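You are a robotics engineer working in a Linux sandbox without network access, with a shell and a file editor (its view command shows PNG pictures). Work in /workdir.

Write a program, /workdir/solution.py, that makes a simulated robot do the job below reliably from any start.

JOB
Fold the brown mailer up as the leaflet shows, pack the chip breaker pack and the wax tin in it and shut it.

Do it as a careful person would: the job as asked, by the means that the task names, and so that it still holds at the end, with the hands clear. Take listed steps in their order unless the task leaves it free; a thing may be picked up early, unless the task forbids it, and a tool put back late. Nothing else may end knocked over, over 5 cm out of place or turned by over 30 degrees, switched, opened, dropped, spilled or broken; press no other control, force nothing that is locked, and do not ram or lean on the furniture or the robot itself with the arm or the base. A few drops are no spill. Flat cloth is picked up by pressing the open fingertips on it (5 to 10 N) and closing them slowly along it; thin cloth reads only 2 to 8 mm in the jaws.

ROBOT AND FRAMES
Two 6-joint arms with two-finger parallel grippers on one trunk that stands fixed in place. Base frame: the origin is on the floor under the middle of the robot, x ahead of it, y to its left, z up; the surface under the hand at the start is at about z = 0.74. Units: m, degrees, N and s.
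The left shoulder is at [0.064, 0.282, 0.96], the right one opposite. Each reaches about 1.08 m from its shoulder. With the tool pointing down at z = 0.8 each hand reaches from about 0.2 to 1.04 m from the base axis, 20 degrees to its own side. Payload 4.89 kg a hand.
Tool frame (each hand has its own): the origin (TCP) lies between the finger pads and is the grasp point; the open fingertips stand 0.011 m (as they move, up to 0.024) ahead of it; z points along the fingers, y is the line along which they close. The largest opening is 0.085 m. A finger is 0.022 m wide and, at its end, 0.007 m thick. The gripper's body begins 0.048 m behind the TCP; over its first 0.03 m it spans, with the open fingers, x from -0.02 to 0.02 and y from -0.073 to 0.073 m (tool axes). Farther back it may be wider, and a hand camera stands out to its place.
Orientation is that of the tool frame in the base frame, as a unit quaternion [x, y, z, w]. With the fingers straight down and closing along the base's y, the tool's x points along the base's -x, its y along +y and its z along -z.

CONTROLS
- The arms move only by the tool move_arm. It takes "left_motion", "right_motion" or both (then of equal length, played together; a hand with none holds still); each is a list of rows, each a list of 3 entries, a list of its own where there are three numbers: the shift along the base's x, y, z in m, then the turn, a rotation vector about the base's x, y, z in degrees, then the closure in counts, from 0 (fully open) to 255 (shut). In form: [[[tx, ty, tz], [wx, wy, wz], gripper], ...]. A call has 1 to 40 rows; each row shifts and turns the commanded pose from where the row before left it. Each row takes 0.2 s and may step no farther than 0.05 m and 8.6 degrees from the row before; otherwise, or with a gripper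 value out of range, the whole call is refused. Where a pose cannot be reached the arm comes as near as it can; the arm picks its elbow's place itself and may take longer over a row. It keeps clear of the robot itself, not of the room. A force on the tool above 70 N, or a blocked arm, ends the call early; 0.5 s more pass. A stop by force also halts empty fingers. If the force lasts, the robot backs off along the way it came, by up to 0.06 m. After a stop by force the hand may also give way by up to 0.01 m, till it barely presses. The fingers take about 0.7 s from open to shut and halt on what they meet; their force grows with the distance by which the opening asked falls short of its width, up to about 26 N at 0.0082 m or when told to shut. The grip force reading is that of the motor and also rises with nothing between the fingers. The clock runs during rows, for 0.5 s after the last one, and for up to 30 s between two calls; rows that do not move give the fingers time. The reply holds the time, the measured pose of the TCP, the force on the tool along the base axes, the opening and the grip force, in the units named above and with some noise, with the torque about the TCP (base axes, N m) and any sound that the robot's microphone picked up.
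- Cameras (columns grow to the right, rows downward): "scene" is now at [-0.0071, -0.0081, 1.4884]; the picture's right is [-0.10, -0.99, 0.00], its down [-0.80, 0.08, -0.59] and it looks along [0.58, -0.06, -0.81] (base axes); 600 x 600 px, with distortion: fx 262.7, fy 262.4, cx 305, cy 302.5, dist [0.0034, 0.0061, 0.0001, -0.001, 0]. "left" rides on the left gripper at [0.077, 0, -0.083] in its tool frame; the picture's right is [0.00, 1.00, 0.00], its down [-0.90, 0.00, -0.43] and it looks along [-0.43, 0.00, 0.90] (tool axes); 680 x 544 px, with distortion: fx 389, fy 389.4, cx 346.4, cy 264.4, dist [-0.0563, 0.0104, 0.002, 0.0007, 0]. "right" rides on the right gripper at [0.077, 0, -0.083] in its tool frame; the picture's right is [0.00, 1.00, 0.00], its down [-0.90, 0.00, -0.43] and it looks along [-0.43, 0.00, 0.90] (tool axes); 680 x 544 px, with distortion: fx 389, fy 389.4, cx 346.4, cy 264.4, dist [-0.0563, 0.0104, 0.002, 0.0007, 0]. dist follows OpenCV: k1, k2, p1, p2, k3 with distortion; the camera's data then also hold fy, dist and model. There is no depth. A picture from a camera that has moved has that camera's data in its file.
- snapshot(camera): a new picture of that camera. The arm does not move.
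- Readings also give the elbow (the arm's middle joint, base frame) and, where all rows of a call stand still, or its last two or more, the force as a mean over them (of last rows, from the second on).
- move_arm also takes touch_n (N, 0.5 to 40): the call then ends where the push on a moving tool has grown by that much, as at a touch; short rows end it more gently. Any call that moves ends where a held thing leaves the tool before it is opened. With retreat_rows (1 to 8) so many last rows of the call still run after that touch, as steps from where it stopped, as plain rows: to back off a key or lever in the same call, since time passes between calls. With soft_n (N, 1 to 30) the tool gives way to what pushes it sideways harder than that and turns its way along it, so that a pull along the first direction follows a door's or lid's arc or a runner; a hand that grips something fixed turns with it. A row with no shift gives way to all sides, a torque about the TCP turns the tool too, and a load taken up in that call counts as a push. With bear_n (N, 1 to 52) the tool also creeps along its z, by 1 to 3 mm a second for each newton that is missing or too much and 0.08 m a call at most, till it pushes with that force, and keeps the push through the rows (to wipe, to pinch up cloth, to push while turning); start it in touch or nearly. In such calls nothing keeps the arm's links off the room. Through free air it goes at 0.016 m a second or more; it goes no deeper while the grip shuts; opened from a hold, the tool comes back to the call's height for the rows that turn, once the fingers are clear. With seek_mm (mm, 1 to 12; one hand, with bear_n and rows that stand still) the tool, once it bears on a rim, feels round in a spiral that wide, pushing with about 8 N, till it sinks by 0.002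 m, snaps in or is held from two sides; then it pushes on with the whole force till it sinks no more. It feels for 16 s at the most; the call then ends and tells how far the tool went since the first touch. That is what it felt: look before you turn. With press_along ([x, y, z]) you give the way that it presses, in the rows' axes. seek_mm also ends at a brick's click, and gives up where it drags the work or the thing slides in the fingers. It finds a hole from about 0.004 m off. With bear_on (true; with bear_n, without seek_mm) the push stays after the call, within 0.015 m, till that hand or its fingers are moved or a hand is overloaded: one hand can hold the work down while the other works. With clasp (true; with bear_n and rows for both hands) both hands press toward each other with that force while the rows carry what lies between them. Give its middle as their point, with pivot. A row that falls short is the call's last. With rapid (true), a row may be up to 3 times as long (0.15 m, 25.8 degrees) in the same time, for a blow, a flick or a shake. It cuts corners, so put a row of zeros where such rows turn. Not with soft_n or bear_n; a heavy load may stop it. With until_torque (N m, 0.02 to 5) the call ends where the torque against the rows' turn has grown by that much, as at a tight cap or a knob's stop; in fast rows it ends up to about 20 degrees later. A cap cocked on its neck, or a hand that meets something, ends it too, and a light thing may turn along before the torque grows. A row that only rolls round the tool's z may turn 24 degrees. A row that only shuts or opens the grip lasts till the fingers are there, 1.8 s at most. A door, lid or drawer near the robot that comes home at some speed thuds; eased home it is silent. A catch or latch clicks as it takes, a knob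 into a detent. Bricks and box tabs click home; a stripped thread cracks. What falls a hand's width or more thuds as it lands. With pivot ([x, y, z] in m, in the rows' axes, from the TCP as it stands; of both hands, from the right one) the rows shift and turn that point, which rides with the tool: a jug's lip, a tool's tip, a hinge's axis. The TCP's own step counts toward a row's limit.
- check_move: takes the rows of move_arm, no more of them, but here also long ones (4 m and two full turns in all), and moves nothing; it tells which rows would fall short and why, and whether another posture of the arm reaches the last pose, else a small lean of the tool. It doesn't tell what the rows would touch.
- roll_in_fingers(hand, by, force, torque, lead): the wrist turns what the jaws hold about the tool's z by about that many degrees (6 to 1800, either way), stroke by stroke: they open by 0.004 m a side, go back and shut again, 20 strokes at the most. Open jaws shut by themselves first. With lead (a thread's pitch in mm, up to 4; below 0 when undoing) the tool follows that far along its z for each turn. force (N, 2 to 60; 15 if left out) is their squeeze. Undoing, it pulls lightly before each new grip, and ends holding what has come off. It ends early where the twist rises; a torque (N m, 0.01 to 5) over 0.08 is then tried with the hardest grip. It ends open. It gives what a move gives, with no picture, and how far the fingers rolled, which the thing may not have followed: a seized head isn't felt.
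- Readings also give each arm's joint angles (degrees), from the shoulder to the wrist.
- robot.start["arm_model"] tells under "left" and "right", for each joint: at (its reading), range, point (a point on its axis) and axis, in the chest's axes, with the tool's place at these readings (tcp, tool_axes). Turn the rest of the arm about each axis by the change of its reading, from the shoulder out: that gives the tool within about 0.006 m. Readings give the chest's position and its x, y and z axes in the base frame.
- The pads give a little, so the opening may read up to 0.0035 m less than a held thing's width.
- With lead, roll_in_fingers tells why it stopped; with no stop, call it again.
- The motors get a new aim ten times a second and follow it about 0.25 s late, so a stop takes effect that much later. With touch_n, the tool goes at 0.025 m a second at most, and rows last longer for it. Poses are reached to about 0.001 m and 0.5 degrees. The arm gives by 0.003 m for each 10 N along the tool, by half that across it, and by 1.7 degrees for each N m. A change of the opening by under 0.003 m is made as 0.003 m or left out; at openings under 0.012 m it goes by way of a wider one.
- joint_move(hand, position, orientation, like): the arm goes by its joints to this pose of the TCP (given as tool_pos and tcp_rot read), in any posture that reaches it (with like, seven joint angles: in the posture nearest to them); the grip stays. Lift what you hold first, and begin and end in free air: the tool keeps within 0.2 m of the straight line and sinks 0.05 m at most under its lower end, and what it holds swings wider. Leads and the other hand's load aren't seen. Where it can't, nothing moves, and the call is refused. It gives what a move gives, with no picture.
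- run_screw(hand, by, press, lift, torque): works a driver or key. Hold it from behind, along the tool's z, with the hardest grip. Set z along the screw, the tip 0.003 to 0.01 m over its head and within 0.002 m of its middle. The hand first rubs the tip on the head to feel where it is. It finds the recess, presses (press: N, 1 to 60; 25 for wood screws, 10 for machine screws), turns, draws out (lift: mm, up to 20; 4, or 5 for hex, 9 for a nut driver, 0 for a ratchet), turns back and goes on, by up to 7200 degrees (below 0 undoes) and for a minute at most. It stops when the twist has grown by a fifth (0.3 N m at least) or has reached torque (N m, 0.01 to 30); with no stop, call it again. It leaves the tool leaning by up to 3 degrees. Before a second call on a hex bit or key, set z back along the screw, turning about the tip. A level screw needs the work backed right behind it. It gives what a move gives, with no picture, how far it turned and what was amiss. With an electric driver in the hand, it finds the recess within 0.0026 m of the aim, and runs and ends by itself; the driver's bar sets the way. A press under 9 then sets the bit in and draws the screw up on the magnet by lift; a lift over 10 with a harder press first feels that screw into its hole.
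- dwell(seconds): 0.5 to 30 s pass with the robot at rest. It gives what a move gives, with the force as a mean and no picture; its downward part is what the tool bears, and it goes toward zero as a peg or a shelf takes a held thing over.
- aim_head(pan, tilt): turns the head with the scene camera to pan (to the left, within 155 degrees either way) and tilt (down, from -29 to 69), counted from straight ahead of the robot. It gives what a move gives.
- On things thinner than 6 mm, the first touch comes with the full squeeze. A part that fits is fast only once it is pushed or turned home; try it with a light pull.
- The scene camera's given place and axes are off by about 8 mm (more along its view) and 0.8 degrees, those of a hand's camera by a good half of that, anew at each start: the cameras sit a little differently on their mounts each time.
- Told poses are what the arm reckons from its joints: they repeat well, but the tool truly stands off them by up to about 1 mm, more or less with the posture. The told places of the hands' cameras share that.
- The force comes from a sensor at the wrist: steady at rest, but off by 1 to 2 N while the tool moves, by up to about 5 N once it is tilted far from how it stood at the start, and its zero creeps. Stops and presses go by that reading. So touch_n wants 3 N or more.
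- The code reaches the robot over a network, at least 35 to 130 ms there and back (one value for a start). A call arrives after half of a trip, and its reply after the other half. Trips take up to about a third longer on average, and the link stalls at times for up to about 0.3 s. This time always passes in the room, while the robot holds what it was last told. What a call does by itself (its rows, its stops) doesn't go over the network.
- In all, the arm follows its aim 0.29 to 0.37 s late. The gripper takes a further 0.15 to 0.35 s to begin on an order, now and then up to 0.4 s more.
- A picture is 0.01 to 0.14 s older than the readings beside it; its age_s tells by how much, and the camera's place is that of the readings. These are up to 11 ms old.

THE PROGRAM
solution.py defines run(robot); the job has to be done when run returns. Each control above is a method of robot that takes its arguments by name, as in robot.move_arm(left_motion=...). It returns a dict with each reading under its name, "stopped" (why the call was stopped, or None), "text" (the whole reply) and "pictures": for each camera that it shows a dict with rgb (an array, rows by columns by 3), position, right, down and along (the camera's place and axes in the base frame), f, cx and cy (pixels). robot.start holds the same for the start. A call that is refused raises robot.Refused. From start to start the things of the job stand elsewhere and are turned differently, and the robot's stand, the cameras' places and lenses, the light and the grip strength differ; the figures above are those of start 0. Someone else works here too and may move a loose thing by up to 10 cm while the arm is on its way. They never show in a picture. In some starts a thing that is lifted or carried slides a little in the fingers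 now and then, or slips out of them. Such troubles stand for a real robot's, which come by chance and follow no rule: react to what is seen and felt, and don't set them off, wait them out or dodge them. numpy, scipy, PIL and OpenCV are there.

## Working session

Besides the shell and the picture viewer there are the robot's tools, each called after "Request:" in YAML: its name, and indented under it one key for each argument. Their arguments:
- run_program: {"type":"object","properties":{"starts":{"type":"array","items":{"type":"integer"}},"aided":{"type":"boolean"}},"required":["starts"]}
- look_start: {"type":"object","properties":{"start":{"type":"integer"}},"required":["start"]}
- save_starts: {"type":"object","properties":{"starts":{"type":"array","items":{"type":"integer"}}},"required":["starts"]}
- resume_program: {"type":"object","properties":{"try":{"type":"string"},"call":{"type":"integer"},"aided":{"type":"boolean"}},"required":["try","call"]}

Start 0 reads:
time: 0.0
left_tool_pos: [0.6291, 0.3008, 1.0384]
left_tcp_rot: [0.0, 1.0, 0.0, -0.001]
left_wrist_force: [0.0, 0.0, 0.0]
left_ft_torque: [0.0, 0.0, 0.0]
left_opening: 0.0853
left_gripper_force: 0.1
left_joint angles: [-1.5, 11.7, 0.0, 92.5, 104.1, 90.0, -1.5]
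left_elbow: [0.1459, 0.415, 1.376]
right_tool_pos: [0.6781, -0.2632, 1.0059]
right_tcp_rot: [0.0, 1.0, 0.0, 0.0]
right_wrist_force: [0.0, 0.0, 0.0]
right_ft_torque: [0.0, 0.0, 0.0]
right_opening: 0.0853
right_gripper_force: 0.1
right_joint angles: [2.1, 20.3, 0.0, 86.1, 106.4, 90.0, 2.1]
right_elbow: [0.2068, -0.408, 1.359]
chest position: [-0.0, 0.0002, 0.96]
chest axes: [[1.0, 0.0, 0.0], [0.0, 1.0, 0.0], [0.0, 0.0, 1.0]]
head pan, tilt: [-5.9, 54.0]
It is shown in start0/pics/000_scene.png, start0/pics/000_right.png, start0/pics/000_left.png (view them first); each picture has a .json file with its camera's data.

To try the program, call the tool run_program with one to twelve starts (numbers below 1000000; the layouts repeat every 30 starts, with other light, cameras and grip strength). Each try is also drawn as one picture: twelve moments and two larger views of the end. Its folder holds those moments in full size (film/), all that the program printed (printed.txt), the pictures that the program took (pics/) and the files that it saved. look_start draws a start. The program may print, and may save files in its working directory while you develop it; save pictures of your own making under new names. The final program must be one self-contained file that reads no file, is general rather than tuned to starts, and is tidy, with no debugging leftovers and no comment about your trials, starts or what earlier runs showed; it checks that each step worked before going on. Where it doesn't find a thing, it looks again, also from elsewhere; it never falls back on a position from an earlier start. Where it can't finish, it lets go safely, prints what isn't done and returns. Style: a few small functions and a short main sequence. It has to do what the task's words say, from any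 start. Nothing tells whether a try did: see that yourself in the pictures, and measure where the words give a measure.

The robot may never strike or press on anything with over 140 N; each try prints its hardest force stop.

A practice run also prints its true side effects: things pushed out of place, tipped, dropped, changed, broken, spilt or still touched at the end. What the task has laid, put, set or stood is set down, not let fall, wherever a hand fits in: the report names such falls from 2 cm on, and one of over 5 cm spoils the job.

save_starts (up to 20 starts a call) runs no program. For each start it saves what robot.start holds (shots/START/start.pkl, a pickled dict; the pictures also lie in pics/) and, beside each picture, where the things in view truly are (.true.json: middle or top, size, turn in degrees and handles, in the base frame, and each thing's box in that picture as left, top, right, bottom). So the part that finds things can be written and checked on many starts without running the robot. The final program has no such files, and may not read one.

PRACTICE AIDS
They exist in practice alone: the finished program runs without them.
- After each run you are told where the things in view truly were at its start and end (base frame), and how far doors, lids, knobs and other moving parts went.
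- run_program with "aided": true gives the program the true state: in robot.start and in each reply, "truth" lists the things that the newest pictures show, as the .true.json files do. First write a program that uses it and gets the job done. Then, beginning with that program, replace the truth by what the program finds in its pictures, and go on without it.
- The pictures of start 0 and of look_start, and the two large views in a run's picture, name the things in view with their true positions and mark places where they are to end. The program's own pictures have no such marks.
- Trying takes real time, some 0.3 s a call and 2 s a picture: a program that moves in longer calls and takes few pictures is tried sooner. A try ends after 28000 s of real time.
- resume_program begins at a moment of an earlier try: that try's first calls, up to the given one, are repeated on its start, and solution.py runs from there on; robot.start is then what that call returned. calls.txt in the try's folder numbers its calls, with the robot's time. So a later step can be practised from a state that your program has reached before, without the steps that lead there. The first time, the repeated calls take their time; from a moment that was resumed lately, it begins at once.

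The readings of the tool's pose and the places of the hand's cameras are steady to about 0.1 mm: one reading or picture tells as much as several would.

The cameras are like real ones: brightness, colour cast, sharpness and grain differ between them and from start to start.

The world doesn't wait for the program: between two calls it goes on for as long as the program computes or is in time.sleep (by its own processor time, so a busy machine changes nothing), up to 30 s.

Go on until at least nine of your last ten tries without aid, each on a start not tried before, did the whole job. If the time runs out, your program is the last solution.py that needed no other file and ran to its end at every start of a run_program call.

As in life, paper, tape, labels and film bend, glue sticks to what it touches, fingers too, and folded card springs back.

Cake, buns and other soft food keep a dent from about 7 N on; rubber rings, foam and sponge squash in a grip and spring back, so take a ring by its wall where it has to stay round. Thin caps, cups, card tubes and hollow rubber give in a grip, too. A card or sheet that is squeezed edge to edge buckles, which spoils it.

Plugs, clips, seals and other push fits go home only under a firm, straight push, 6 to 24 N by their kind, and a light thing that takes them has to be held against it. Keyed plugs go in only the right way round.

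```bash
cd /workdir; ls -laR . | head -50; cat start0/pics/*.json; nproc; python3 -V
```

```text
.:
total 16
drwxr-xr-x  4 agent agent 4096 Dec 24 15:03 .
drwxr-xr-x 22 root  root  4096 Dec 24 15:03 ..
drwxr-xr-x  2 agent agent 4096 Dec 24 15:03 pics
drwxr-xr-x  3 agent agent 4096 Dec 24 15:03 start0

./pics:
total 8
drwxr-xr-x 2 agent agent 4096 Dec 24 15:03 .
drwxr-xr-x 4 agent agent 4096 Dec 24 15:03 ..

./start0:
total 12
drwxr-xr-x 3 agent agent 4096 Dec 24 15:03 .
drwxr-xr-x 4 agent agent 4096 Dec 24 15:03 ..
drwxr-xr-x 2 agent agent 4096 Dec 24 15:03 pics

./start0/pics:
total 1392
drwxr-xr-x 2 agent agent   4096 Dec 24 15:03 .
drwxr-xr-x 3 agent agent   4096 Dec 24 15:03 ..
-rw-r--r-- 1 agent agent    273 Jan  1  1970 000_left.json
-rw-r--r-- 1 agent agent 437805 Jan  1  1970 000_left.png
-rw-r--r-- 1 agent agent    273 Jan  1  1970 000_right.json
-rw-r--r-- 1 agent agent 445707 Jan  1  1970 000_right.png
-rw-r--r-- 1 agent agent    276 Jan  1  1970 000_scene.json
-rw-r--r-- 1 agent agent 518159 Jan  1  1970 000_scene.png
{"position": [0.5529, 0.3013, 1.121], "right": [0.0006, 1.0, -0.0012], "down": [0.9034, -0.0001, 0.4289], "along": [0.4289, -0.0013, -0.9034], "f": 389.0, "cx": 346.4, "cy": 264.4, "fy": 389.4, "dist": [-0.0563, 0.0104, 0.002, 0.0007, 0], "model": "radial", "age_s": 0.021}{"position": [0.601, -0.2637, 1.0882], "right": [0.0003, 1.0, -0.0007], "down": [0.9029, 0.0001, 0.4298], "along": [0.4298, -0.0007, -0.9029], "f": 389.0, "cx": 346.4, "cy": 264.4, "fy": 389.4, "dist": [-0.0563, 0.0104, 0.002, 0.0007, 0], "model": "radial", "age_s": 0.025}{"position": [-0.0071, -0.0081, 1.4884], "right": [-0.1021, -0.9948, 0.0], "down": [-0.8048, 0.0826, -0.5877], "along": [0.5847, -0.06, -0.8091], "f": 262.7, "cx": 305.0, "cy": 302.5, "fy": 262.4, "dist": [0.0034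, 0.0061, 0.0001, -0.001, 0], "model": "radial", "age_s": 0.031}2
Python 3.13.15
```

View /workdir/start0/pics/000_scene.png

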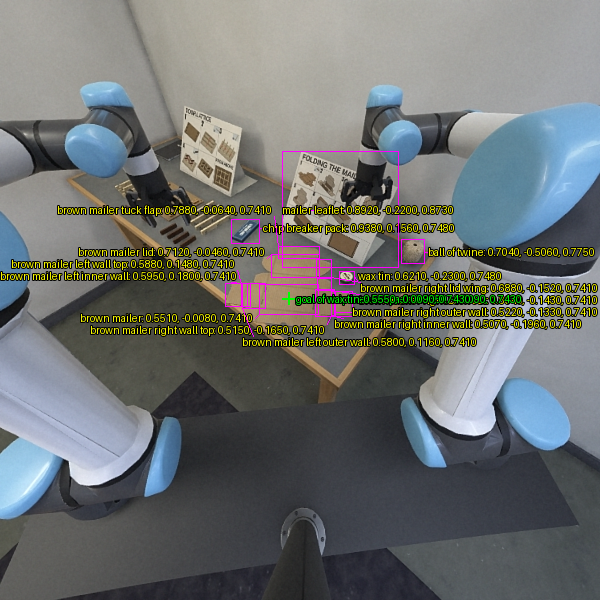

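View /workdir/start0/pics/000_right.png

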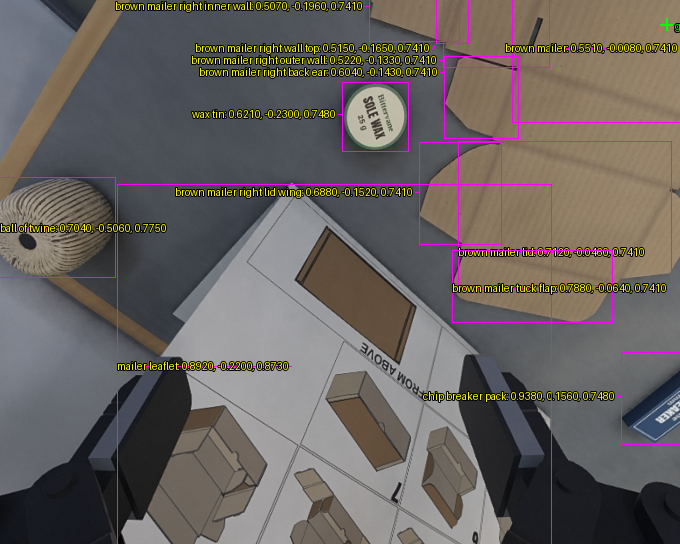

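View /workdir/start0/pics/000_left.png

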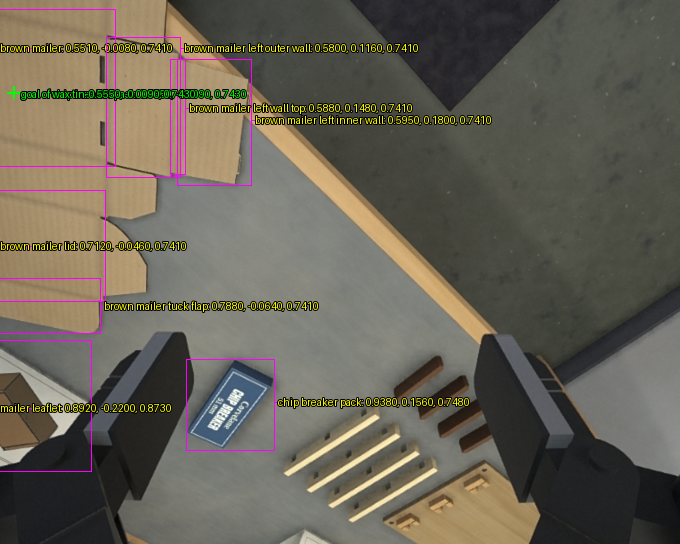

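Request:
save_starts:
  starts: [0,1,2,3,4,5,6,7,8,9,10,11,12,13,14,15,16,17,18,19]

```text
shots/0: start.pkl, pics/000_scene.true.json, pics/000_right.true.json, pics/000_left.true.json
shots/1: start.pkl, pics/000_scene.true.json, pics/000_right.true.json, pics/000_left.true.json
shots/2: start.pkl, pics/000_scene.true.json, pics/000_right.true.json, pics/000_left.true.json
shots/3: start.pkl, pics/000_scene.true.json, pics/000_right.true.json, pics/000_left.true.json
shots/4: start.pkl, pics/000_scene.true.json, pics/000_right.true.json, pics/000_left.true.json
shots/5: start.pkl, pics/000_scene.true.json, pics/000_right.true.json, pics/000_left.true.json
shots/6: start.pkl, pics/000_scene.true.json, pics/000_right.true.json, pics/000_left.true.json
shots/7: start.pkl, pics/000_scene.true.json, pics/000_right.true.json, pics/000_left.true.json
shots/8: start.pkl, pics/000_scene.true.json, pics/000_right.true.json, pics/000_left.true.json
shots/9: start.pkl, pics/000_scene.true.json, pics/000_right.true.json, pics/000_left.true.json
shots/10: start.pkl, pics/000_scene.true.json, pics/000_right.true.json, pics/000_left.true.json
shots/11: start.pkl, pics/000_scene.true.json, pics/000_right.true.json, pics/000_left.true.json
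shots/12: start.pkl, pics/000_scene.true.json, pics/000_right.true.json, pics/000_left.true.json
shots/13: start.pkl, pics/000_scene.true.json, pics/000_right.true.json, pics/000_left.true.json
shots/14: start.pkl, pics/000_scene.true.json, pics/000_right.true.json, pics/000_left.true.json
shots/15: start.pkl, pics/000_scene.true.json, pics/000_right.true.json, pics/000_left.true.json
shots/16: start.pkl, pics/000_scene.true.json, pics/000_right.true.json, pics/000_left.true.json
shots/17: start.pkl, pics/000_scene.true.json, pics/000_right.true.json, pics/000_left.true.json
shots/18: start.pkl, pics/000_scene.true.json, pics/000_right.true.json, pics/000_left.true.json
shots/19: start.pkl, pics/000_scene.true.json, pics/000_right.true.json, pics/000_left.true.json
```

```bash
cd /workdir; ls shots/0 shots/0/pics; python3 -c "
import json,pickle
for c in ['scene','right','left']:
    d=json.load(open(f'shots/0/pics/000_{c}.true.json'))
    print(c, type(d))
    for t in (d if isinstance(d,list) else d.items()): print(t)
s=pickle.load(open('shots/0/start.pkl','rb'))
for k,v in s.items():
    if k!='pictures': print(k, v)
print(s['pictures']['left'].keys())
"
```

```text
shots/0:
pics
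start.pkl

shots/0/pics:
000_left.json
000_left.png
000_left.true.json
000_right.json
000_right.png
000_right.true.json
000_scene.json
000_scene.png
000_scene.true.json
scene <class 'dict'>
('time_s', 0.0)
('things', [{'name': 'brown mailer', 'centre': [0.551, -0.008, 0.741], 'size': [0.196, 0.108, 0.003], 'yaw': -103.0, 'tilt': 0, 'foot_top_z': [0.74, 0.743], 'box': [259, 284, 318, 314]}, {'name': 'chip breaker pack', 'centre': [0.938, 0.156, 0.748], 'size': [0.135, 0.055, 0.016], 'yaw': -34.0, 'tilt': 0, 'foot_top_z': [0.74, 0.756], 'box': [231, 219, 259, 243]}, {'name': 'brown mailer inside', 'top': [0.555, -0.009, 0.743], 'size': [0.152, 0.081], 'yaw': -103.0}, {'name': 'wax tin', 'centre': [0.621, -0.23, 0.748], 'size': [0.054, 0.054, 0.017], 'yaw': 21.0, 'tilt': 0, 'foot_top_z': [0.74, 0.757], 'box': [339, 271, 354, 284]}, {'name': 'mailer leaflet', 'centre': [0.892, -0.22, 0.873], 'size': [0.42, 0.193, 0.265], 'yaw': -134.0, 'tilt': 0, 'foot_top_z': [0.74, 1.005], 'box': [282, 151, 398, 267]}, {'name': 'brown mailer right lid wing', 'centre': [0.688, -0.152, 0.741], 'handles': [[0.694, -0.174, 0.741]], 'moves': 'turns', 'axis': [-0.97, 0.23, 0.0], 'pivot': [0.691, -0.13, 0.741], 'now': 0.0, 'shut_open': [90.0, 0.0], 'box': [316, 259, 331, 277]}, {'name': 'brown mailer right back ear', 'centre': [0.604, -0.143, 0.741], 'handles': [[0.596, -0.159, 0.741]], 'moves': 'turns', 'axis': [-0.97, 0.23, 0.0], 'pivot': [0.612, -0.12, 0.741], 'now': 0.0, 'shut_open': [90.0, 0.0], 'box': [317, 278, 331, 290]}, {'name': 'brown mailer right inner wall', 'centre': [0.507, -0.196, 0.741], 'handles': [[0.502, -0.217, 0.741]], 'moves': 'turns', 'axis': [-0.97, 0.23, 0.0], 'pivot': [0.514, -0.168, 0.741], 'now': 0.0, 'shut_open': [90.0, 0.0], 'box': [334, 291, 352, 316]}, {'name': 'brown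 mailer left inner wall', 'centre': [0.595, 0.18, 0.741], 'handles': [[0.6, 0.2, 0.741]], 'moves': 'turns', 'axis': [0.97, -0.23, 0.0], 'pivot': [0.588, 0.151, 0.741], 'now': 0.0, 'shut_open': [90.0, 0.0], 'box': [225, 283, 247, 306]}, {'name': 'brown mailer right wall top', 'centre': [0.515, -0.165, 0.741], 'moves': 'turns', 'axis': [-0.97, 0.23, 0.0], 'pivot': [0.515, -0.162, 0.741], 'now': 0.0, 'shut_open': [90.0, 0.0], 'box': [331, 291, 335, 315]}, {'name': 'brown mailer right outer wall', 'centre': [0.522, -0.133, 0.741], 'moves': 'turns', 'axis': [-0.97, 0.23, 0.0], 'pivot': [0.529, -0.104, 0.741], 'now': -0.0, 'shut_open': [90.0, 0.0], 'box': [315, 289, 334, 316]}, {'name': 'ball of twine', 'centre': [0.704, -0.506, 0.775], 'size': [0.073, 0.073, 0.07], 'yaw': -135.0, 'tilt': 0, 'foot_top_z': [0.74, 0.81], 'box': [401, 239, 424, 263]}, {'name': 'brown mailer left wall top', 'centre': [0.588, 0.148, 0.741], 'moves': 'turns', 'axis': [0.97, -0.23, 0.0], 'pivot': [0.587, 0.145, 0.741], 'now': 0.0, 'shut_open': [90.0, 0.0], 'box': [241, 283, 250, 306]}, {'name': 'brown mailer lid', 'centre': [0.712, -0.046, 0.741], 'moves': 'turns', 'axis': [-0.23, -0.97, 0.0], 'pivot': [0.661, -0.034, 0.741], 'now': -0.0, 'shut_open': [90.0, 0.0], 'box': [271, 254, 319, 277]}, {'name': 'brown mailer tuck flap', 'centre': [0.788, -0.064, 0.741], 'handles': [[0.806, -0.068, 0.741]], 'moves': 'turns', 'axis': [-0.23, -0.97, 0.0], 'pivot': [0.763, -0.058, 0.741], 'now': -0.0, 'shut_open': [90.0, 0.0], 'box': [278, 246, 319, 258]}, {'name': 'brown mailer left outer wall', 'centre': [0.58, 0.116, 0.741], 'moves': 'turns', 'axis': [0.97, -0.23, 0.0], 'pivot': [0.573, 0.087, 0.741], 'now': -0.0, 'shut_open': [90.0, 0.0], 'box': [242, 283, 265, 308]}])
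right <class 'dict'>
('time_s', 0.0)
('things', [{'name': 'brown mailer', 'centre': [0.551, -0.008, 0.741], 'size': [0.196, 0.108, 0.003], 'yaw': -103.0, 'tilt': 0, 'foot_top_z': [0.74, 0.743], 'box': [512, -22, 701, 122]}, {'name': 'chip breaker pack', 'centre': [0.938, 0.156, 0.748], 'size': [0.135, 0.055, 0.016], 'yaw': -34.0, 'tilt': 0, 'foot_top_z': [0.74, 0.756], 'box': [621, 352, 703, 444]}, {'name': 'brown mailer inside', 'top': [0.555, -0.009, 0.743], 'size': [0.152, 0.081], 'yaw': -103.0}, {'name': 'wax tin', 'centre': [0.621, -0.23, 0.748], 'size': [0.054, 0.054, 0.017], 'yaw': 21.0, 'tilt': 0, 'foot_top_z': [0.74, 0.757], 'box': [342, 82, 408, 151]}, {'name': 'mailer leaflet', 'centre': [0.892, -0.22, 0.873], 'size': [0.42, 0.193, 0.265], 'yaw': -134.0, 'tilt': 0, 'foot_top_z': [0.74, 1.005], 'box': [117, 184, 551, 553]}, {'name': 'brown mailer right lid wing', 'centre': [0.688, -0.152, 0.741], 'handles': [[0.694, -0.174, 0.741]], 'moves': 'turns', 'axis': [-0.97, 0.23, 0.0], 'pivot': [0.691, -0.13, 0.741], 'now': 0.0, 'shut_open': [90.0, 0.0], 'box': [419, 142, 501, 244]}, {'name': 'brown mailer right back ear', 'centre': [0.604, -0.143, 0.741], 'handles': [[0.596, -0.159, 0.741]], 'moves': 'turns', 'axis': [-0.97, 0.23, 0.0], 'pivot': [0.612, -0.12, 0.741], 'now': 0.0, 'shut_open': [90.0, 0.0], 'box': [444, 56, 518, 138]}, {'name': 'brown mailer right inner wall', 'centre': [0.507, -0.196, 0.741], 'handles': [[0.502, -0.217, 0.741]], 'moves': 'turns', 'axis': [-0.97, 0.23, 0.0], 'pivot': [0.514, -0.168, 0.741], 'now': 0.0, 'shut_open': [90.0, 0.0], 'box': [369, -24, 459, 41]}, {'name': 'brown mailer left inner wall', 'centre': [0.595, 0.18, 0.741], 'handles': [[0.6, 0.2, 0.741]], 'moves': 'turns', 'axis': [0.97, -0.23, 0.0], 'pivot': [0.588, 0.151, 0.741],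 'now': 0.0, 'shut_open': [90.0, 0.0]}, {'name': 'brown mailer right wall top', 'centre': [0.515, -0.165, 0.741], 'moves': 'turns', 'axis': [-0.97, 0.23, 0.0], 'pivot': [0.515, -0.162, 0.741], 'now': 0.0, 'shut_open': [90.0, 0.0], 'box': [436, -24, 468, 43]}, {'name': 'brown mailer right outer wall', 'centre': [0.522, -0.133, 0.741], 'moves': 'turns', 'axis': [-0.97, 0.23, 0.0], 'pivot': [0.529, -0.104, 0.741], 'now': -0.0, 'shut_open': [90.0, 0.0], 'box': [443, -24, 549, 67]}, {'name': 'ball of twine', 'centre': [0.704, -0.506, 0.775], 'size': [0.073, 0.073, 0.07], 'yaw': -135.0, 'tilt': 0, 'foot_top_z': [0.74, 0.81], 'box': [-9, 177, 115, 277]}, {'name': 'brown mailer left wall top', 'centre': [0.588, 0.148, 0.741], 'moves': 'turns', 'axis': [0.97, -0.23, 0.0], 'pivot': [0.587, 0.145, 0.741], 'now': 0.0, 'shut_open': [90.0, 0.0]}, {'name': 'brown mailer lid', 'centre': [0.712, -0.046, 0.741], 'moves': 'turns', 'axis': [-0.23, -0.97, 0.0], 'pivot': [0.661, -0.034, 0.741], 'now': -0.0, 'shut_open': [90.0, 0.0], 'box': [458, 141, 671, 285]}, {'name': 'brown mailer tuck flap', 'centre': [0.788, -0.064, 0.741], 'handles': [[0.806, -0.068, 0.741]], 'moves': 'turns', 'axis': [-0.23, -0.97, 0.0], 'pivot': [0.763, -0.058, 0.741], 'now': -0.0, 'shut_open': [90.0, 0.0], 'box': [452, 250, 612, 322]}, {'name': 'brown mailer left outer wall', 'centre': [0.58, 0.116, 0.741], 'moves': 'turns', 'axis': [0.97, -0.23, 0.0], 'pivot': [0.573, 0.087, 0.741], 'now': -0.0, 'shut_open': [90.0, 0.0]}])
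left <class 'dict'>
('time_s', 0.0)
('things', [{'name': 'brown mailer', 'centre': [0.551, -0.008, 0.741], 'size': [0.196, 0.108, 0.003], 'yaw': -103.0, 'tilt': 0, 'foot_top_z': [0.74, 0.743], 'box': [-8, 9, 115, 166]}, {'name': 'chip breaker pack', 'centre': [0.938, 0.156, 0.748], 'size': [0.135, 0.055, 0.016], 'yaw': -34.0, 'tilt': 0, 'foot_top_z': [0.74, 0.756], 'box': [186, 359, 274, 450]}, {'name': 'brown mailer inside', 'top': [0.555, -0.009, 0.743], 'size': [0.152, 0.081], 'yaw': -103.0}, {'name': 'wax tin', 'centre': [0.621, -0.23, 0.748], 'size': [0.054, 0.054, 0.017], 'yaw': 21.0, 'tilt': 0, 'foot_top_z': [0.74, 0.757]}, {'name': 'mailer leaflet', 'centre': [0.892, -0.22, 0.873], 'size': [0.42, 0.193, 0.265], 'yaw': -134.0, 'tilt': 0, 'foot_top_z': [0.74, 1.005], 'box': [-9, 340, 91, 471]}, {'name': 'brown mailer right lid wing', 'centre': [0.688, -0.152, 0.741], 'handles': [[0.694, -0.174, 0.741]], 'moves': 'turns', 'axis': [-0.97, 0.23, 0.0], 'pivot': [0.691, -0.13, 0.741], 'now': 0.0, 'shut_open': [90.0, 0.0]}, {'name': 'brown mailer right back ear', 'centre': [0.604, -0.143, 0.741], 'handles': [[0.596, -0.159, 0.741]], 'moves': 'turns', 'axis': [-0.97, 0.23, 0.0], 'pivot': [0.612, -0.12, 0.741], 'now': 0.0, 'shut_open': [90.0, 0.0]}, {'name': 'brown mailer right inner wall', 'centre': [0.507, -0.196, 0.741], 'handles': [[0.502, -0.217, 0.741]], 'moves': 'turns', 'axis': [-0.97, 0.23, 0.0], 'pivot': [0.514, -0.168, 0.741], 'now': 0.0, 'shut_open': [90.0, 0.0]}, {'name': 'brown mailer left inner wall', 'centre': [0.595, 0.18, 0.741], 'handles': [[0.6, 0.2, 0.741]], 'moves': 'turns', 'axis': [0.97, -0.23, 0.0], 'pivot': [0.588, 0.151, 0.741], 'now': 0.0, 'shut_open': [90.0, 0.0], 'box': [177, 59, 251, 185]}, {'name': 'brown mailer right wall top', 'centre': [0.515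, -0.165, 0.741], 'moves': 'turns', 'axis': [-0.97, 0.23, 0.0], 'pivot': [0.515, -0.162, 0.741], 'now': 0.0, 'shut_open': [90.0, 0.0]}, {'name': 'brown mailer right outer wall', 'centre': [0.522, -0.133, 0.741], 'moves': 'turns', 'axis': [-0.97, 0.23, 0.0], 'pivot': [0.529, -0.104, 0.741], 'now': -0.0, 'shut_open': [90.0, 0.0]}, {'name': 'ball of twine', 'centre': [0.704, -0.506, 0.775], 'size': [0.073, 0.073, 0.07], 'yaw': -135.0, 'tilt': 0, 'foot_top_z': [0.74, 0.81]}, {'name': 'brown mailer left wall top', 'centre': [0.588, 0.148, 0.741], 'moves': 'turns', 'axis': [0.97, -0.23, 0.0], 'pivot': [0.587, 0.145, 0.741], 'now': 0.0, 'shut_open': [90.0, 0.0], 'box': [170, 59, 185, 174]}, {'name': 'brown mailer lid', 'centre': [0.712, -0.046, 0.741], 'moves': 'turns', 'axis': [-0.23, -0.97, 0.0], 'pivot': [0.661, -0.034, 0.741], 'now': -0.0, 'shut_open': [90.0, 0.0], 'box': [-9, 190, 105, 301]}, {'name': 'brown mailer tuck flap', 'centre': [0.788, -0.064, 0.741], 'handles': [[0.806, -0.068, 0.741]], 'moves': 'turns', 'axis': [-0.23, -0.97, 0.0], 'pivot': [0.763, -0.058, 0.741], 'now': -0.0, 'shut_open': [90.0, 0.0], 'box': [-9, 278, 100, 333]}, {'name': 'brown mailer left outer wall', 'centre': [0.58, 0.116, 0.741], 'moves': 'turns', 'axis': [0.97, -0.23, 0.0], 'pivot': [0.573, 0.087, 0.741], 'now': -0.0, 'shut_open': [90.0, 0.0], 'box': [106, 37, 180, 177]}])
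stopped None
text time: 0.0
left_tool_pos: [0.6291, 0.3008, 1.0384]
left_tcp_rot: [0.0, 1.0, 0.0, -0.001]
left_wrist_force: [0.0, 0.0, 0.0]
left_ft_torque: [0.0, 0.0, 0.0]
left_opening: 0.0853
left_gripper_force: 0.1
left_joint angles: [-1.5, 11.7, 0.0, 92.5, 104.1, 90.0, -1.5]
left_elbow: [0.1459, 0.415, 1.376]
right_tool_pos: [0.6781, -0.2632, 1.0059]
right_tcp_rot: [0.0, 1.0, 0.0, 0.0]
right_wrist_force: [0.0, 0.0, 0.0]
right_ft_torque: [0.0, 0.0, 0.0]
right_opening: 0.0853
right_gripper_force: 0.1
right_joint angles: [2.1, 20.3, 0.0, 86.1, 106.4, 90.0, 2.1]
right_elbow: [0.2068, -0.408, 1.359]
chest position: [-0.0, 0.0002, 0.96]
chest axes: [[1.0, 0.0, 0.0], [0.0, 1.0, 0.0], [0.0, 0.0, 1.0]]
head pan, tilt: [-5.9, 54.0]
time 0.0
left_tool_pos [0.6291, 0.3008, 1.0384]
left_tcp_rot [0.0, 1.0, 0.0, -0.001]
left_wrist_force [0.0, 0.0, 0.0]
left_ft_torque [0.0, 0.0, 0.0]
left_opening 0.0853
left_gripper_force 0.1
left_joint angles [-1.5, 11.7, 0.0, 92.5, 104.1, 90.0, -1.5]
left_elbow [0.1459, 0.415, 1.376]
right_tool_pos [0.6781, -0.2632, 1.0059]
right_tcp_rot [0.0, 1.0, 0.0, 0.0]
right_wrist_force [0.0, 0.0, 0.0]
right_ft_torque [0.0, 0.0, 0.0]
right_opening 0.0853
right_gripper_force 0.1
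right_joint angles [2.1, 20.3, 0.0, 86.1, 106.4, 90.0, 2.1]
right_elbow [0.2068, -0.408, 1.359]
chest position [-0.0, 0.0002, 0.96]
chest axes [[1.0, 0.0, 0.0], [0.0, 1.0, 0.0], [0.0, 0.0, 1.0]]
head pan, tilt [-5.9, 54.0]
arm_model {'left': {'at': [-1.49, 11.65, 0.0, 92.49, 104.09, 89.98, -1.52], 'range': [[-170.0, 170.0], [-95.0, 112.0], [0.0, 0.0], [2.0, 164.0], [-66.0, 273.0], [-170.0, 170.0], [-175.0, 175.0]], 'point': [[0.06, 0.42, 0.0], [0.0636, 0.282, 0.0], [0.0636, 0.282, 0.0], [0.146, 0.4152, 0.4162], [0.526, 0.4251, 0.3204], [0.5293, 0.2982, 0.3204], [0.6292, 0.3007, 0.2204]], 'axis': [[0.0, 0.0, -1.0], [-0.026, 0.9997, 0.0], [0.0, 0.0, 0.0], [-0.026, 0.9997, 0.0], [0.026, -0.9997, 0.0], [0.9997, 0.026, -0.0009], [0.0009, 0.0003, 1.0]], 'slides': [False, False, False, False, False, False, False], 'tcp': [0.6291, 0.3007, 0.0783], 'tool_axes': [[-1.0, 0.0005, 0.0009], [0.0005, 1.0, -0.0003], [-0.0009, -0.0003, -1.0]]}, 'right': {'at': [2.1, 20.29, 0.0, 86.12, 106.43, 89.99, 2.1], 'range': [[-170.0, 170.0], [-95.0, 112.0], [0.0, 0.0], [2.0, 164.0], [-66.0, 273.0], [-170.0, 170.0], [-175.0, 175.0]], 'point': [[0.06, -0.42, 0.0], [0.0549, -0.2821, 0.0], [0.0549, -0.2821, 0.0], [0.207, -0.4076, 0.3986], [0.5828, -0.3938, 0.2878], [0.5782, -0.2669, 0.2878], [0.6781, -0.2632, 0.1878]], 'axis': [[0.0, 0.0, 1.0], [-0.0367, 0.9993, 0.0], [0.0, 0.0, 0.0], [-0.0367, 0.9993, 0.0], [0.0367, -0.9993, 0.0], [-0.9993, -0.0367, -0.0002], [0.0001, 0.0002, -1.0]], 'slides': [False, False, False, False, False, False, False], 'tcp': [0.6781, -0.2632, 0.0458], 'tool_axes': [[-1.0, 0.0, -0.0001], [0.0, 1.0, 0.0002], [0.0001, 0.0002, -1.0]]}}
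dict_keys(['position', 'right', 'down', 'along', 'f', 'cx', 'cy', 'fy', 'dist', 'model', 'age_s', 'rgb'])
```

Request:
save_starts:
  starts: [20,21,22,23,24,25,26,27,28,29]

```text
shots/20: start.pkl, pics/000_scene.true.json, pics/000_right.true.json, pics/000_left.true.json
shots/21: start.pkl, pics/000_scene.true.json, pics/000_right.true.json, pics/000_left.true.json
shots/22: start.pkl, pics/000_scene.true.json, pics/000_right.true.json, pics/000_left.true.json
shots/23: start.pkl, pics/000_scene.true.json, pics/000_right.true.json, pics/000_left.true.json
shots/24: start.pkl, pics/000_scene.true.json, pics/000_right.true.json, pics/000_left.true.json
shots/25: start.pkl, pics/000_scene.true.json, pics/000_right.true.json, pics/000_left.true.json
shots/26: start.pkl, pics/000_scene.true.json, pics/000_right.true.json, pics/000_left.true.json
shots/27: start.pkl, pics/000_scene.true.json, pics/000_right.true.json, pics/000_left.true.json
shots/28: start.pkl, pics/000_scene.true.json, pics/000_right.true.json, pics/000_left.true.json
shots/29: start.pkl, pics/000_scene.true.json, pics/000_right.true.json, pics/000_left.true.json
```

```bash
cd /workdir; mkdir -p dev v; cat > dev/summ.py <<'E'
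import json,pickle,numpy as np
from PIL import Image, ImageDraw
for s in range(30):
    T={}
    for c in ['scene','right','left']:
        for t in json.load(open(f'shots/{s}/pics/000_{c}.true.json'))['things']: T[t['name']]=t
    st=pickle.load(open(f'shots/{s}/start.pkl','rb'))
    print(s,end=' ')
    for n in ['brown mailer','chip breaker pack','wax tin','mailer leaflet']:
        t=T.get(n)
        if t: print(n[:4],t['centre'],t['size'],t['yaw'],end=' | ')
        else: print(n,'NONE',end=' | ')
    print([n for n in T if not n.startswith('brown') and n not in ('chip breaker pack','wax tin','mailer leaflet')])
for k in range(3):
    im=Image.new('RGB',(1600,1200))
    for i in range(10):
        s=k*10+i
        a=Image.open(f'shots/{s}/pics/000_scene.png').crop((100,100,500,500))
        ImageDraw.Draw(a).text((5,5),str(s),fill='red')
        im.paste(a,((i%4)*400,(i//4)*400))
    im.save(f'v/scenes{k}.png')
E
python3 dev/summ.py
```

```text
0 brow [0.551, -0.008, 0.741] [0.196, 0.108, 0.003] -103.0 | chip [0.938, 0.156, 0.748] [0.135, 0.055, 0.016] -34.0 | wax  [0.621, -0.23, 0.748] [0.054, 0.054, 0.017] 21.0 | mail [0.892, -0.22, 0.873] [0.42, 0.193, 0.265] -134.0 | ['ball of twine']
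1 brow [0.402, -0.019, 0.741] [0.196, 0.108, 0.003] -88.0 | chip [0.592, 0.2, 0.748] [0.135, 0.055, 0.016] -13.0 | wax  [0.635, -0.208, 0.748] [0.054, 0.054, 0.017] 15.0 | mail [0.806, -0.058, 0.873] [0.42, 0.193, 0.265] -89.0 | ['ball of twine']
2 brow [0.395, -0.014, 0.741] [0.196, 0.108, 0.003] -65.0 | chip [0.578, 0.264, 0.748] [0.135, 0.055, 0.016] 26.0 | wax  [0.567, -0.251, 0.748] [0.054, 0.054, 0.017] -120.0 | mailer leaflet NONE | ['ball of twine']
3 brow [0.436, -0.09, 0.741] [0.196, 0.108, 0.003] -101.0 | chip [0.534, 0.267, 0.748] [0.135, 0.055, 0.016] 114.0 | wax  [0.569, -0.322, 0.748] [0.054, 0.054, 0.017] -61.0 | mail [0.816, 0.059, 0.873] [0.42, 0.193, 0.265] -93.0 | ['ball of twine']
4 brow [0.357, 0.01, 0.741] [0.196, 0.108, 0.003] -108.0 | chip [0.507, 0.306, 0.748] [0.135, 0.055, 0.016] 119.0 | wax  [0.394, -0.211, 0.748] [0.054, 0.054, 0.017] 60.0 | mail [0.736, -0.025, 0.873] [0.42, 0.193, 0.265] -83.0 | ['short lattice strip']
5 brow [0.315, 0.067, 0.741] [0.196, 0.108, 0.003] -68.0 | chip [0.484, 0.421, 0.748] [0.135, 0.055, 0.016] -109.0 | wax  [0.549, -0.082, 0.748] [0.054, 0.054, 0.017] 166.0 | mailer leaflet NONE | ['short lattice strip', 'ball of twine']
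6 brow [0.466, 0.053, 0.741] [0.196, 0.108, 0.003] -73.0 | chip [0.61, 0.39, 0.748] [0.135, 0.055, 0.016] -33.0 | wax  [0.526, -0.252, 0.748] [0.054, 0.054, 0.017] -170.0 | mailer leaflet NONE | ['short lattice strip', 'walnut brace', 'ball of twine']
7 brow [0.371, -0.017, 0.742] [0.196, 0.108, 0.003] -100.0 | chip [0.455, 0.295, 0.748] [0.135, 0.055, 0.016] -64.0 | wax  [0.527, -0.272, 0.748] [0.054, 0.054, 0.017] -101.0 | mail [0.742, 0.043, 0.873] [0.42, 0.193, 0.265] -91.0 | []
8 brow [0.483, 0.024, 0.741] [0.196, 0.108, 0.003] -96.0 | chip [0.687, 0.286, 0.748] [0.135, 0.055, 0.016] -11.0 | wax  [0.566, -0.334, 0.748] [0.054, 0.054, 0.017] 76.0 | mailer leaflet NONE | ['short lattice strip', 'walnut brace']
9 brow [0.559, 0.063, 0.741] [0.196, 0.108, 0.003] -118.0 | chip [0.908, 0.114, 0.748] [0.135, 0.055, 0.016] -134.0 | wax  [0.484, -0.226, 0.748] [0.054, 0.054, 0.017] -124.0 | mail [0.862, -0.191, 0.873] [0.42, 0.193, 0.265] -144.0 | ['ball of twine']
10 brow [0.552, -0.039, 0.741] [0.196, 0.108, 0.003] -74.0 | chip [0.744, 0.272, 0.748] [0.135, 0.055, 0.016] -16.0 | wax  [0.76, -0.294, 0.748] [0.054, 0.054, 0.017] 123.0 | mailer leaflet NONE | []
11 brow [0.325, -0.061, 0.741] [0.196, 0.108, 0.003] -123.0 | chip [0.48, 0.229, 0.748] [0.135, 0.055, 0.016] -161.0 | wax  [0.662, -0.294, 0.748] [0.054, 0.054, 0.017] 105.0 | mail [0.77, 0.025, 0.873] [0.42, 0.193, 0.265] -88.0 | ['ball of twine']
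12 brow [0.365, 0.076, 0.741] [0.196, 0.108, 0.003] -99.0 | chip [0.544, 0.304, 0.748] [0.135, 0.055, 0.016] -118.0 | wax  [0.543, -0.27, 0.748] [0.054, 0.054, 0.017] 38.0 | mail [0.795, 0.029, 0.873] [0.42, 0.193, 0.265] -88.0 | ['ball of twine', 'short lattice strip']
13 brow [0.396, 0.09, 0.741] [0.196, 0.108, 0.003] -78.0 | chip [0.615, 0.318, 0.748] [0.135, 0.055, 0.016] 166.0 | wax  [0.524, -0.225, 0.748] [0.054, 0.054, 0.017] -167.0 | mailer leaflet NONE | ['short lattice strip', 'walnut brace']
14 brow [0.402, -0.137, 0.741] [0.196, 0.108, 0.003] -59.0 | chip [0.496, 0.309, 0.748] [0.135, 0.055, 0.016] 64.0 | wax  [0.625, -0.291, 0.748] [0.054, 0.054, 0.017] -109.0 | mailer leaflet NONE | ['ball of twine', 'short lattice strip']
15 brow [0.4, -0.005, 0.741] [0.196, 0.108, 0.003] -88.0 | chip [0.56, 0.209, 0.748] [0.135, 0.055, 0.016] -77.0 | wax  [0.344, -0.356, 0.748] [0.054, 0.054, 0.017] 57.0 | mail [0.768, -0.075, 0.873] [0.42, 0.193, 0.265] -93.0 | ['ball of twine', 'short lattice strip']
16 brow [0.367, 0.021, 0.741] [0.196, 0.108, 0.003] -93.0 | chip [0.534, 0.222, 0.748] [0.135, 0.055, 0.016] 101.0 | wax  [0.564, -0.213, 0.748] [0.054, 0.054, 0.017] -127.0 | mail [0.736, -0.086, 0.873] [0.42, 0.193, 0.265] -96.0 | ['short lattice strip']
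17 brow [0.317, -0.005, 0.741] [0.196, 0.108, 0.003] -109.0 | chip [0.534, 0.291, 0.748] [0.135, 0.055, 0.016] 30.0 | wax  [0.429, -0.289, 0.748] [0.054, 0.054, 0.017] 83.0 | mail [0.767, 0.132, 0.873] [0.42, 0.193, 0.265] -89.0 | ['ball of twine', 'short lattice strip']
18 brow [0.344, 0.088, 0.741] [0.196, 0.108, 0.003] -52.0 | chip [0.548, 0.366, 0.748] [0.135, 0.055, 0.016] 17.0 | wax  [0.484, -0.181, 0.748] [0.054, 0.054, 0.017] 163.0 | mail [0.755, 0.072, 0.873] [0.42, 0.193, 0.265] -90.0 | ['short lattice strip']
19 brow [0.459, -0.037, 0.741] [0.196, 0.108, 0.003] -75.0 | chip [0.554, 0.314, 0.748] [0.135, 0.055, 0.016] 93.0 | wax  [0.674, -0.272, 0.748] [0.054, 0.054, 0.017] -147.0 | mail [0.85, -0.027, 0.873] [0.42, 0.193, 0.265] -97.0 | []
20 brow [0.343, -0.016, 0.741] [0.196, 0.108, 0.003] -102.0 | chip [0.471, 0.347, 0.748] [0.135, 0.055, 0.016] -25.0 | wax  [0.53, -0.223, 0.748] [0.054, 0.054, 0.017] -172.0 | mail [0.76, 0.09, 0.873] [0.42, 0.193, 0.265] -96.0 | ['ball of twine', 'short lattice strip']
21 brow [0.471, 0.057, 0.741] [0.196, 0.108, 0.003] -78.0 | chip [0.661, 0.307, 0.748] [0.135, 0.055, 0.016] -30.0 | wax  [0.597, -0.358, 0.748] [0.054, 0.054, 0.017] 95.0 | mail [0.846, -0.066, 0.873] [0.42, 0.193, 0.265] -95.0 | ['short lattice strip']
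22 brow [0.439, -0.073, 0.741] [0.196, 0.108, 0.003] -102.0 | chip [0.605, 0.189, 0.748] [0.135, 0.055, 0.016] 127.0 | wax  [0.683, -0.298, 0.748] [0.054, 0.054, 0.017] -57.0 | mailer leaflet NONE | []
23 brow [0.369, 0.06, 0.741] [0.196, 0.108, 0.003] -78.0 | chip [0.619, 0.269, 0.748] [0.135, 0.055, 0.016] 31.0 | wax  [0.632, -0.318, 0.748] [0.054, 0.054, 0.017] 104.0 | mail [0.82, 0.01, 0.873] [0.42, 0.193, 0.265] -92.0 | ['short lattice strip', 'ball of twine', 'walnut brace']
24 brow [0.4, 0.195, 0.741] [0.196, 0.108, 0.003] -57.0 | chip [0.658, 0.413, 0.748] [0.135, 0.055, 0.016] 132.0 | wax  [0.582, -0.144, 0.748] [0.054, 0.054, 0.017] -106.0 | mailer leaflet NONE | ['short lattice strip']
25 brow [0.373, -0.03, 0.741] [0.196, 0.108, 0.003] -105.0 | chip [0.53, 0.284, 0.748] [0.135, 0.055, 0.016] 101.0 | wax  [0.567, -0.305, 0.748] [0.054, 0.054, 0.017] 107.0 | mail [0.8, 0.013, 0.873] [0.42, 0.193, 0.265] -94.0 | ['short lattice strip', 'ball of twine']
26 brow [0.463, 0.083, 0.741] [0.196, 0.108, 0.003] -87.0 | chip [0.626, 0.331, 0.748] [0.135, 0.055, 0.016] -62.0 | wax  [0.553, -0.308, 0.748] [0.054, 0.054, 0.017] 2.0 | mailer leaflet NONE | ['short lattice strip']
27 brow [0.597, 0.062, 0.741] [0.196, 0.108, 0.003] -108.0 | chip [0.895, 0.155, 0.748] [0.135, 0.055, 0.016] 123.0 | wax  [0.423, -0.239, 0.748] [0.054, 0.054, 0.017] 34.0 | mail [0.925, -0.196, 0.873] [0.42, 0.193, 0.265] -139.0 | ['ball of twine']
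28 brow [0.658, 0.009, 0.741] [0.196, 0.108, 0.003] -98.0 | chip [0.833, 0.181, 0.748] [0.135, 0.055, 0.016] -8.0 | wax  [0.428, -0.188, 0.748] [0.054, 0.054, 0.017] -173.0 | mailer leaflet NONE | []
29 brow [0.437, -0.038, 0.741] [0.196, 0.108, 0.003] -77.0 | chip [0.587, 0.219, 0.748] [0.135, 0.055, 0.016] 131.0 | wax  [0.562, -0.329, 0.748] [0.054, 0.054, 0.017] 16.0 | mailer leaflet NONE | ['short lattice strip', 'ball of twine']
```

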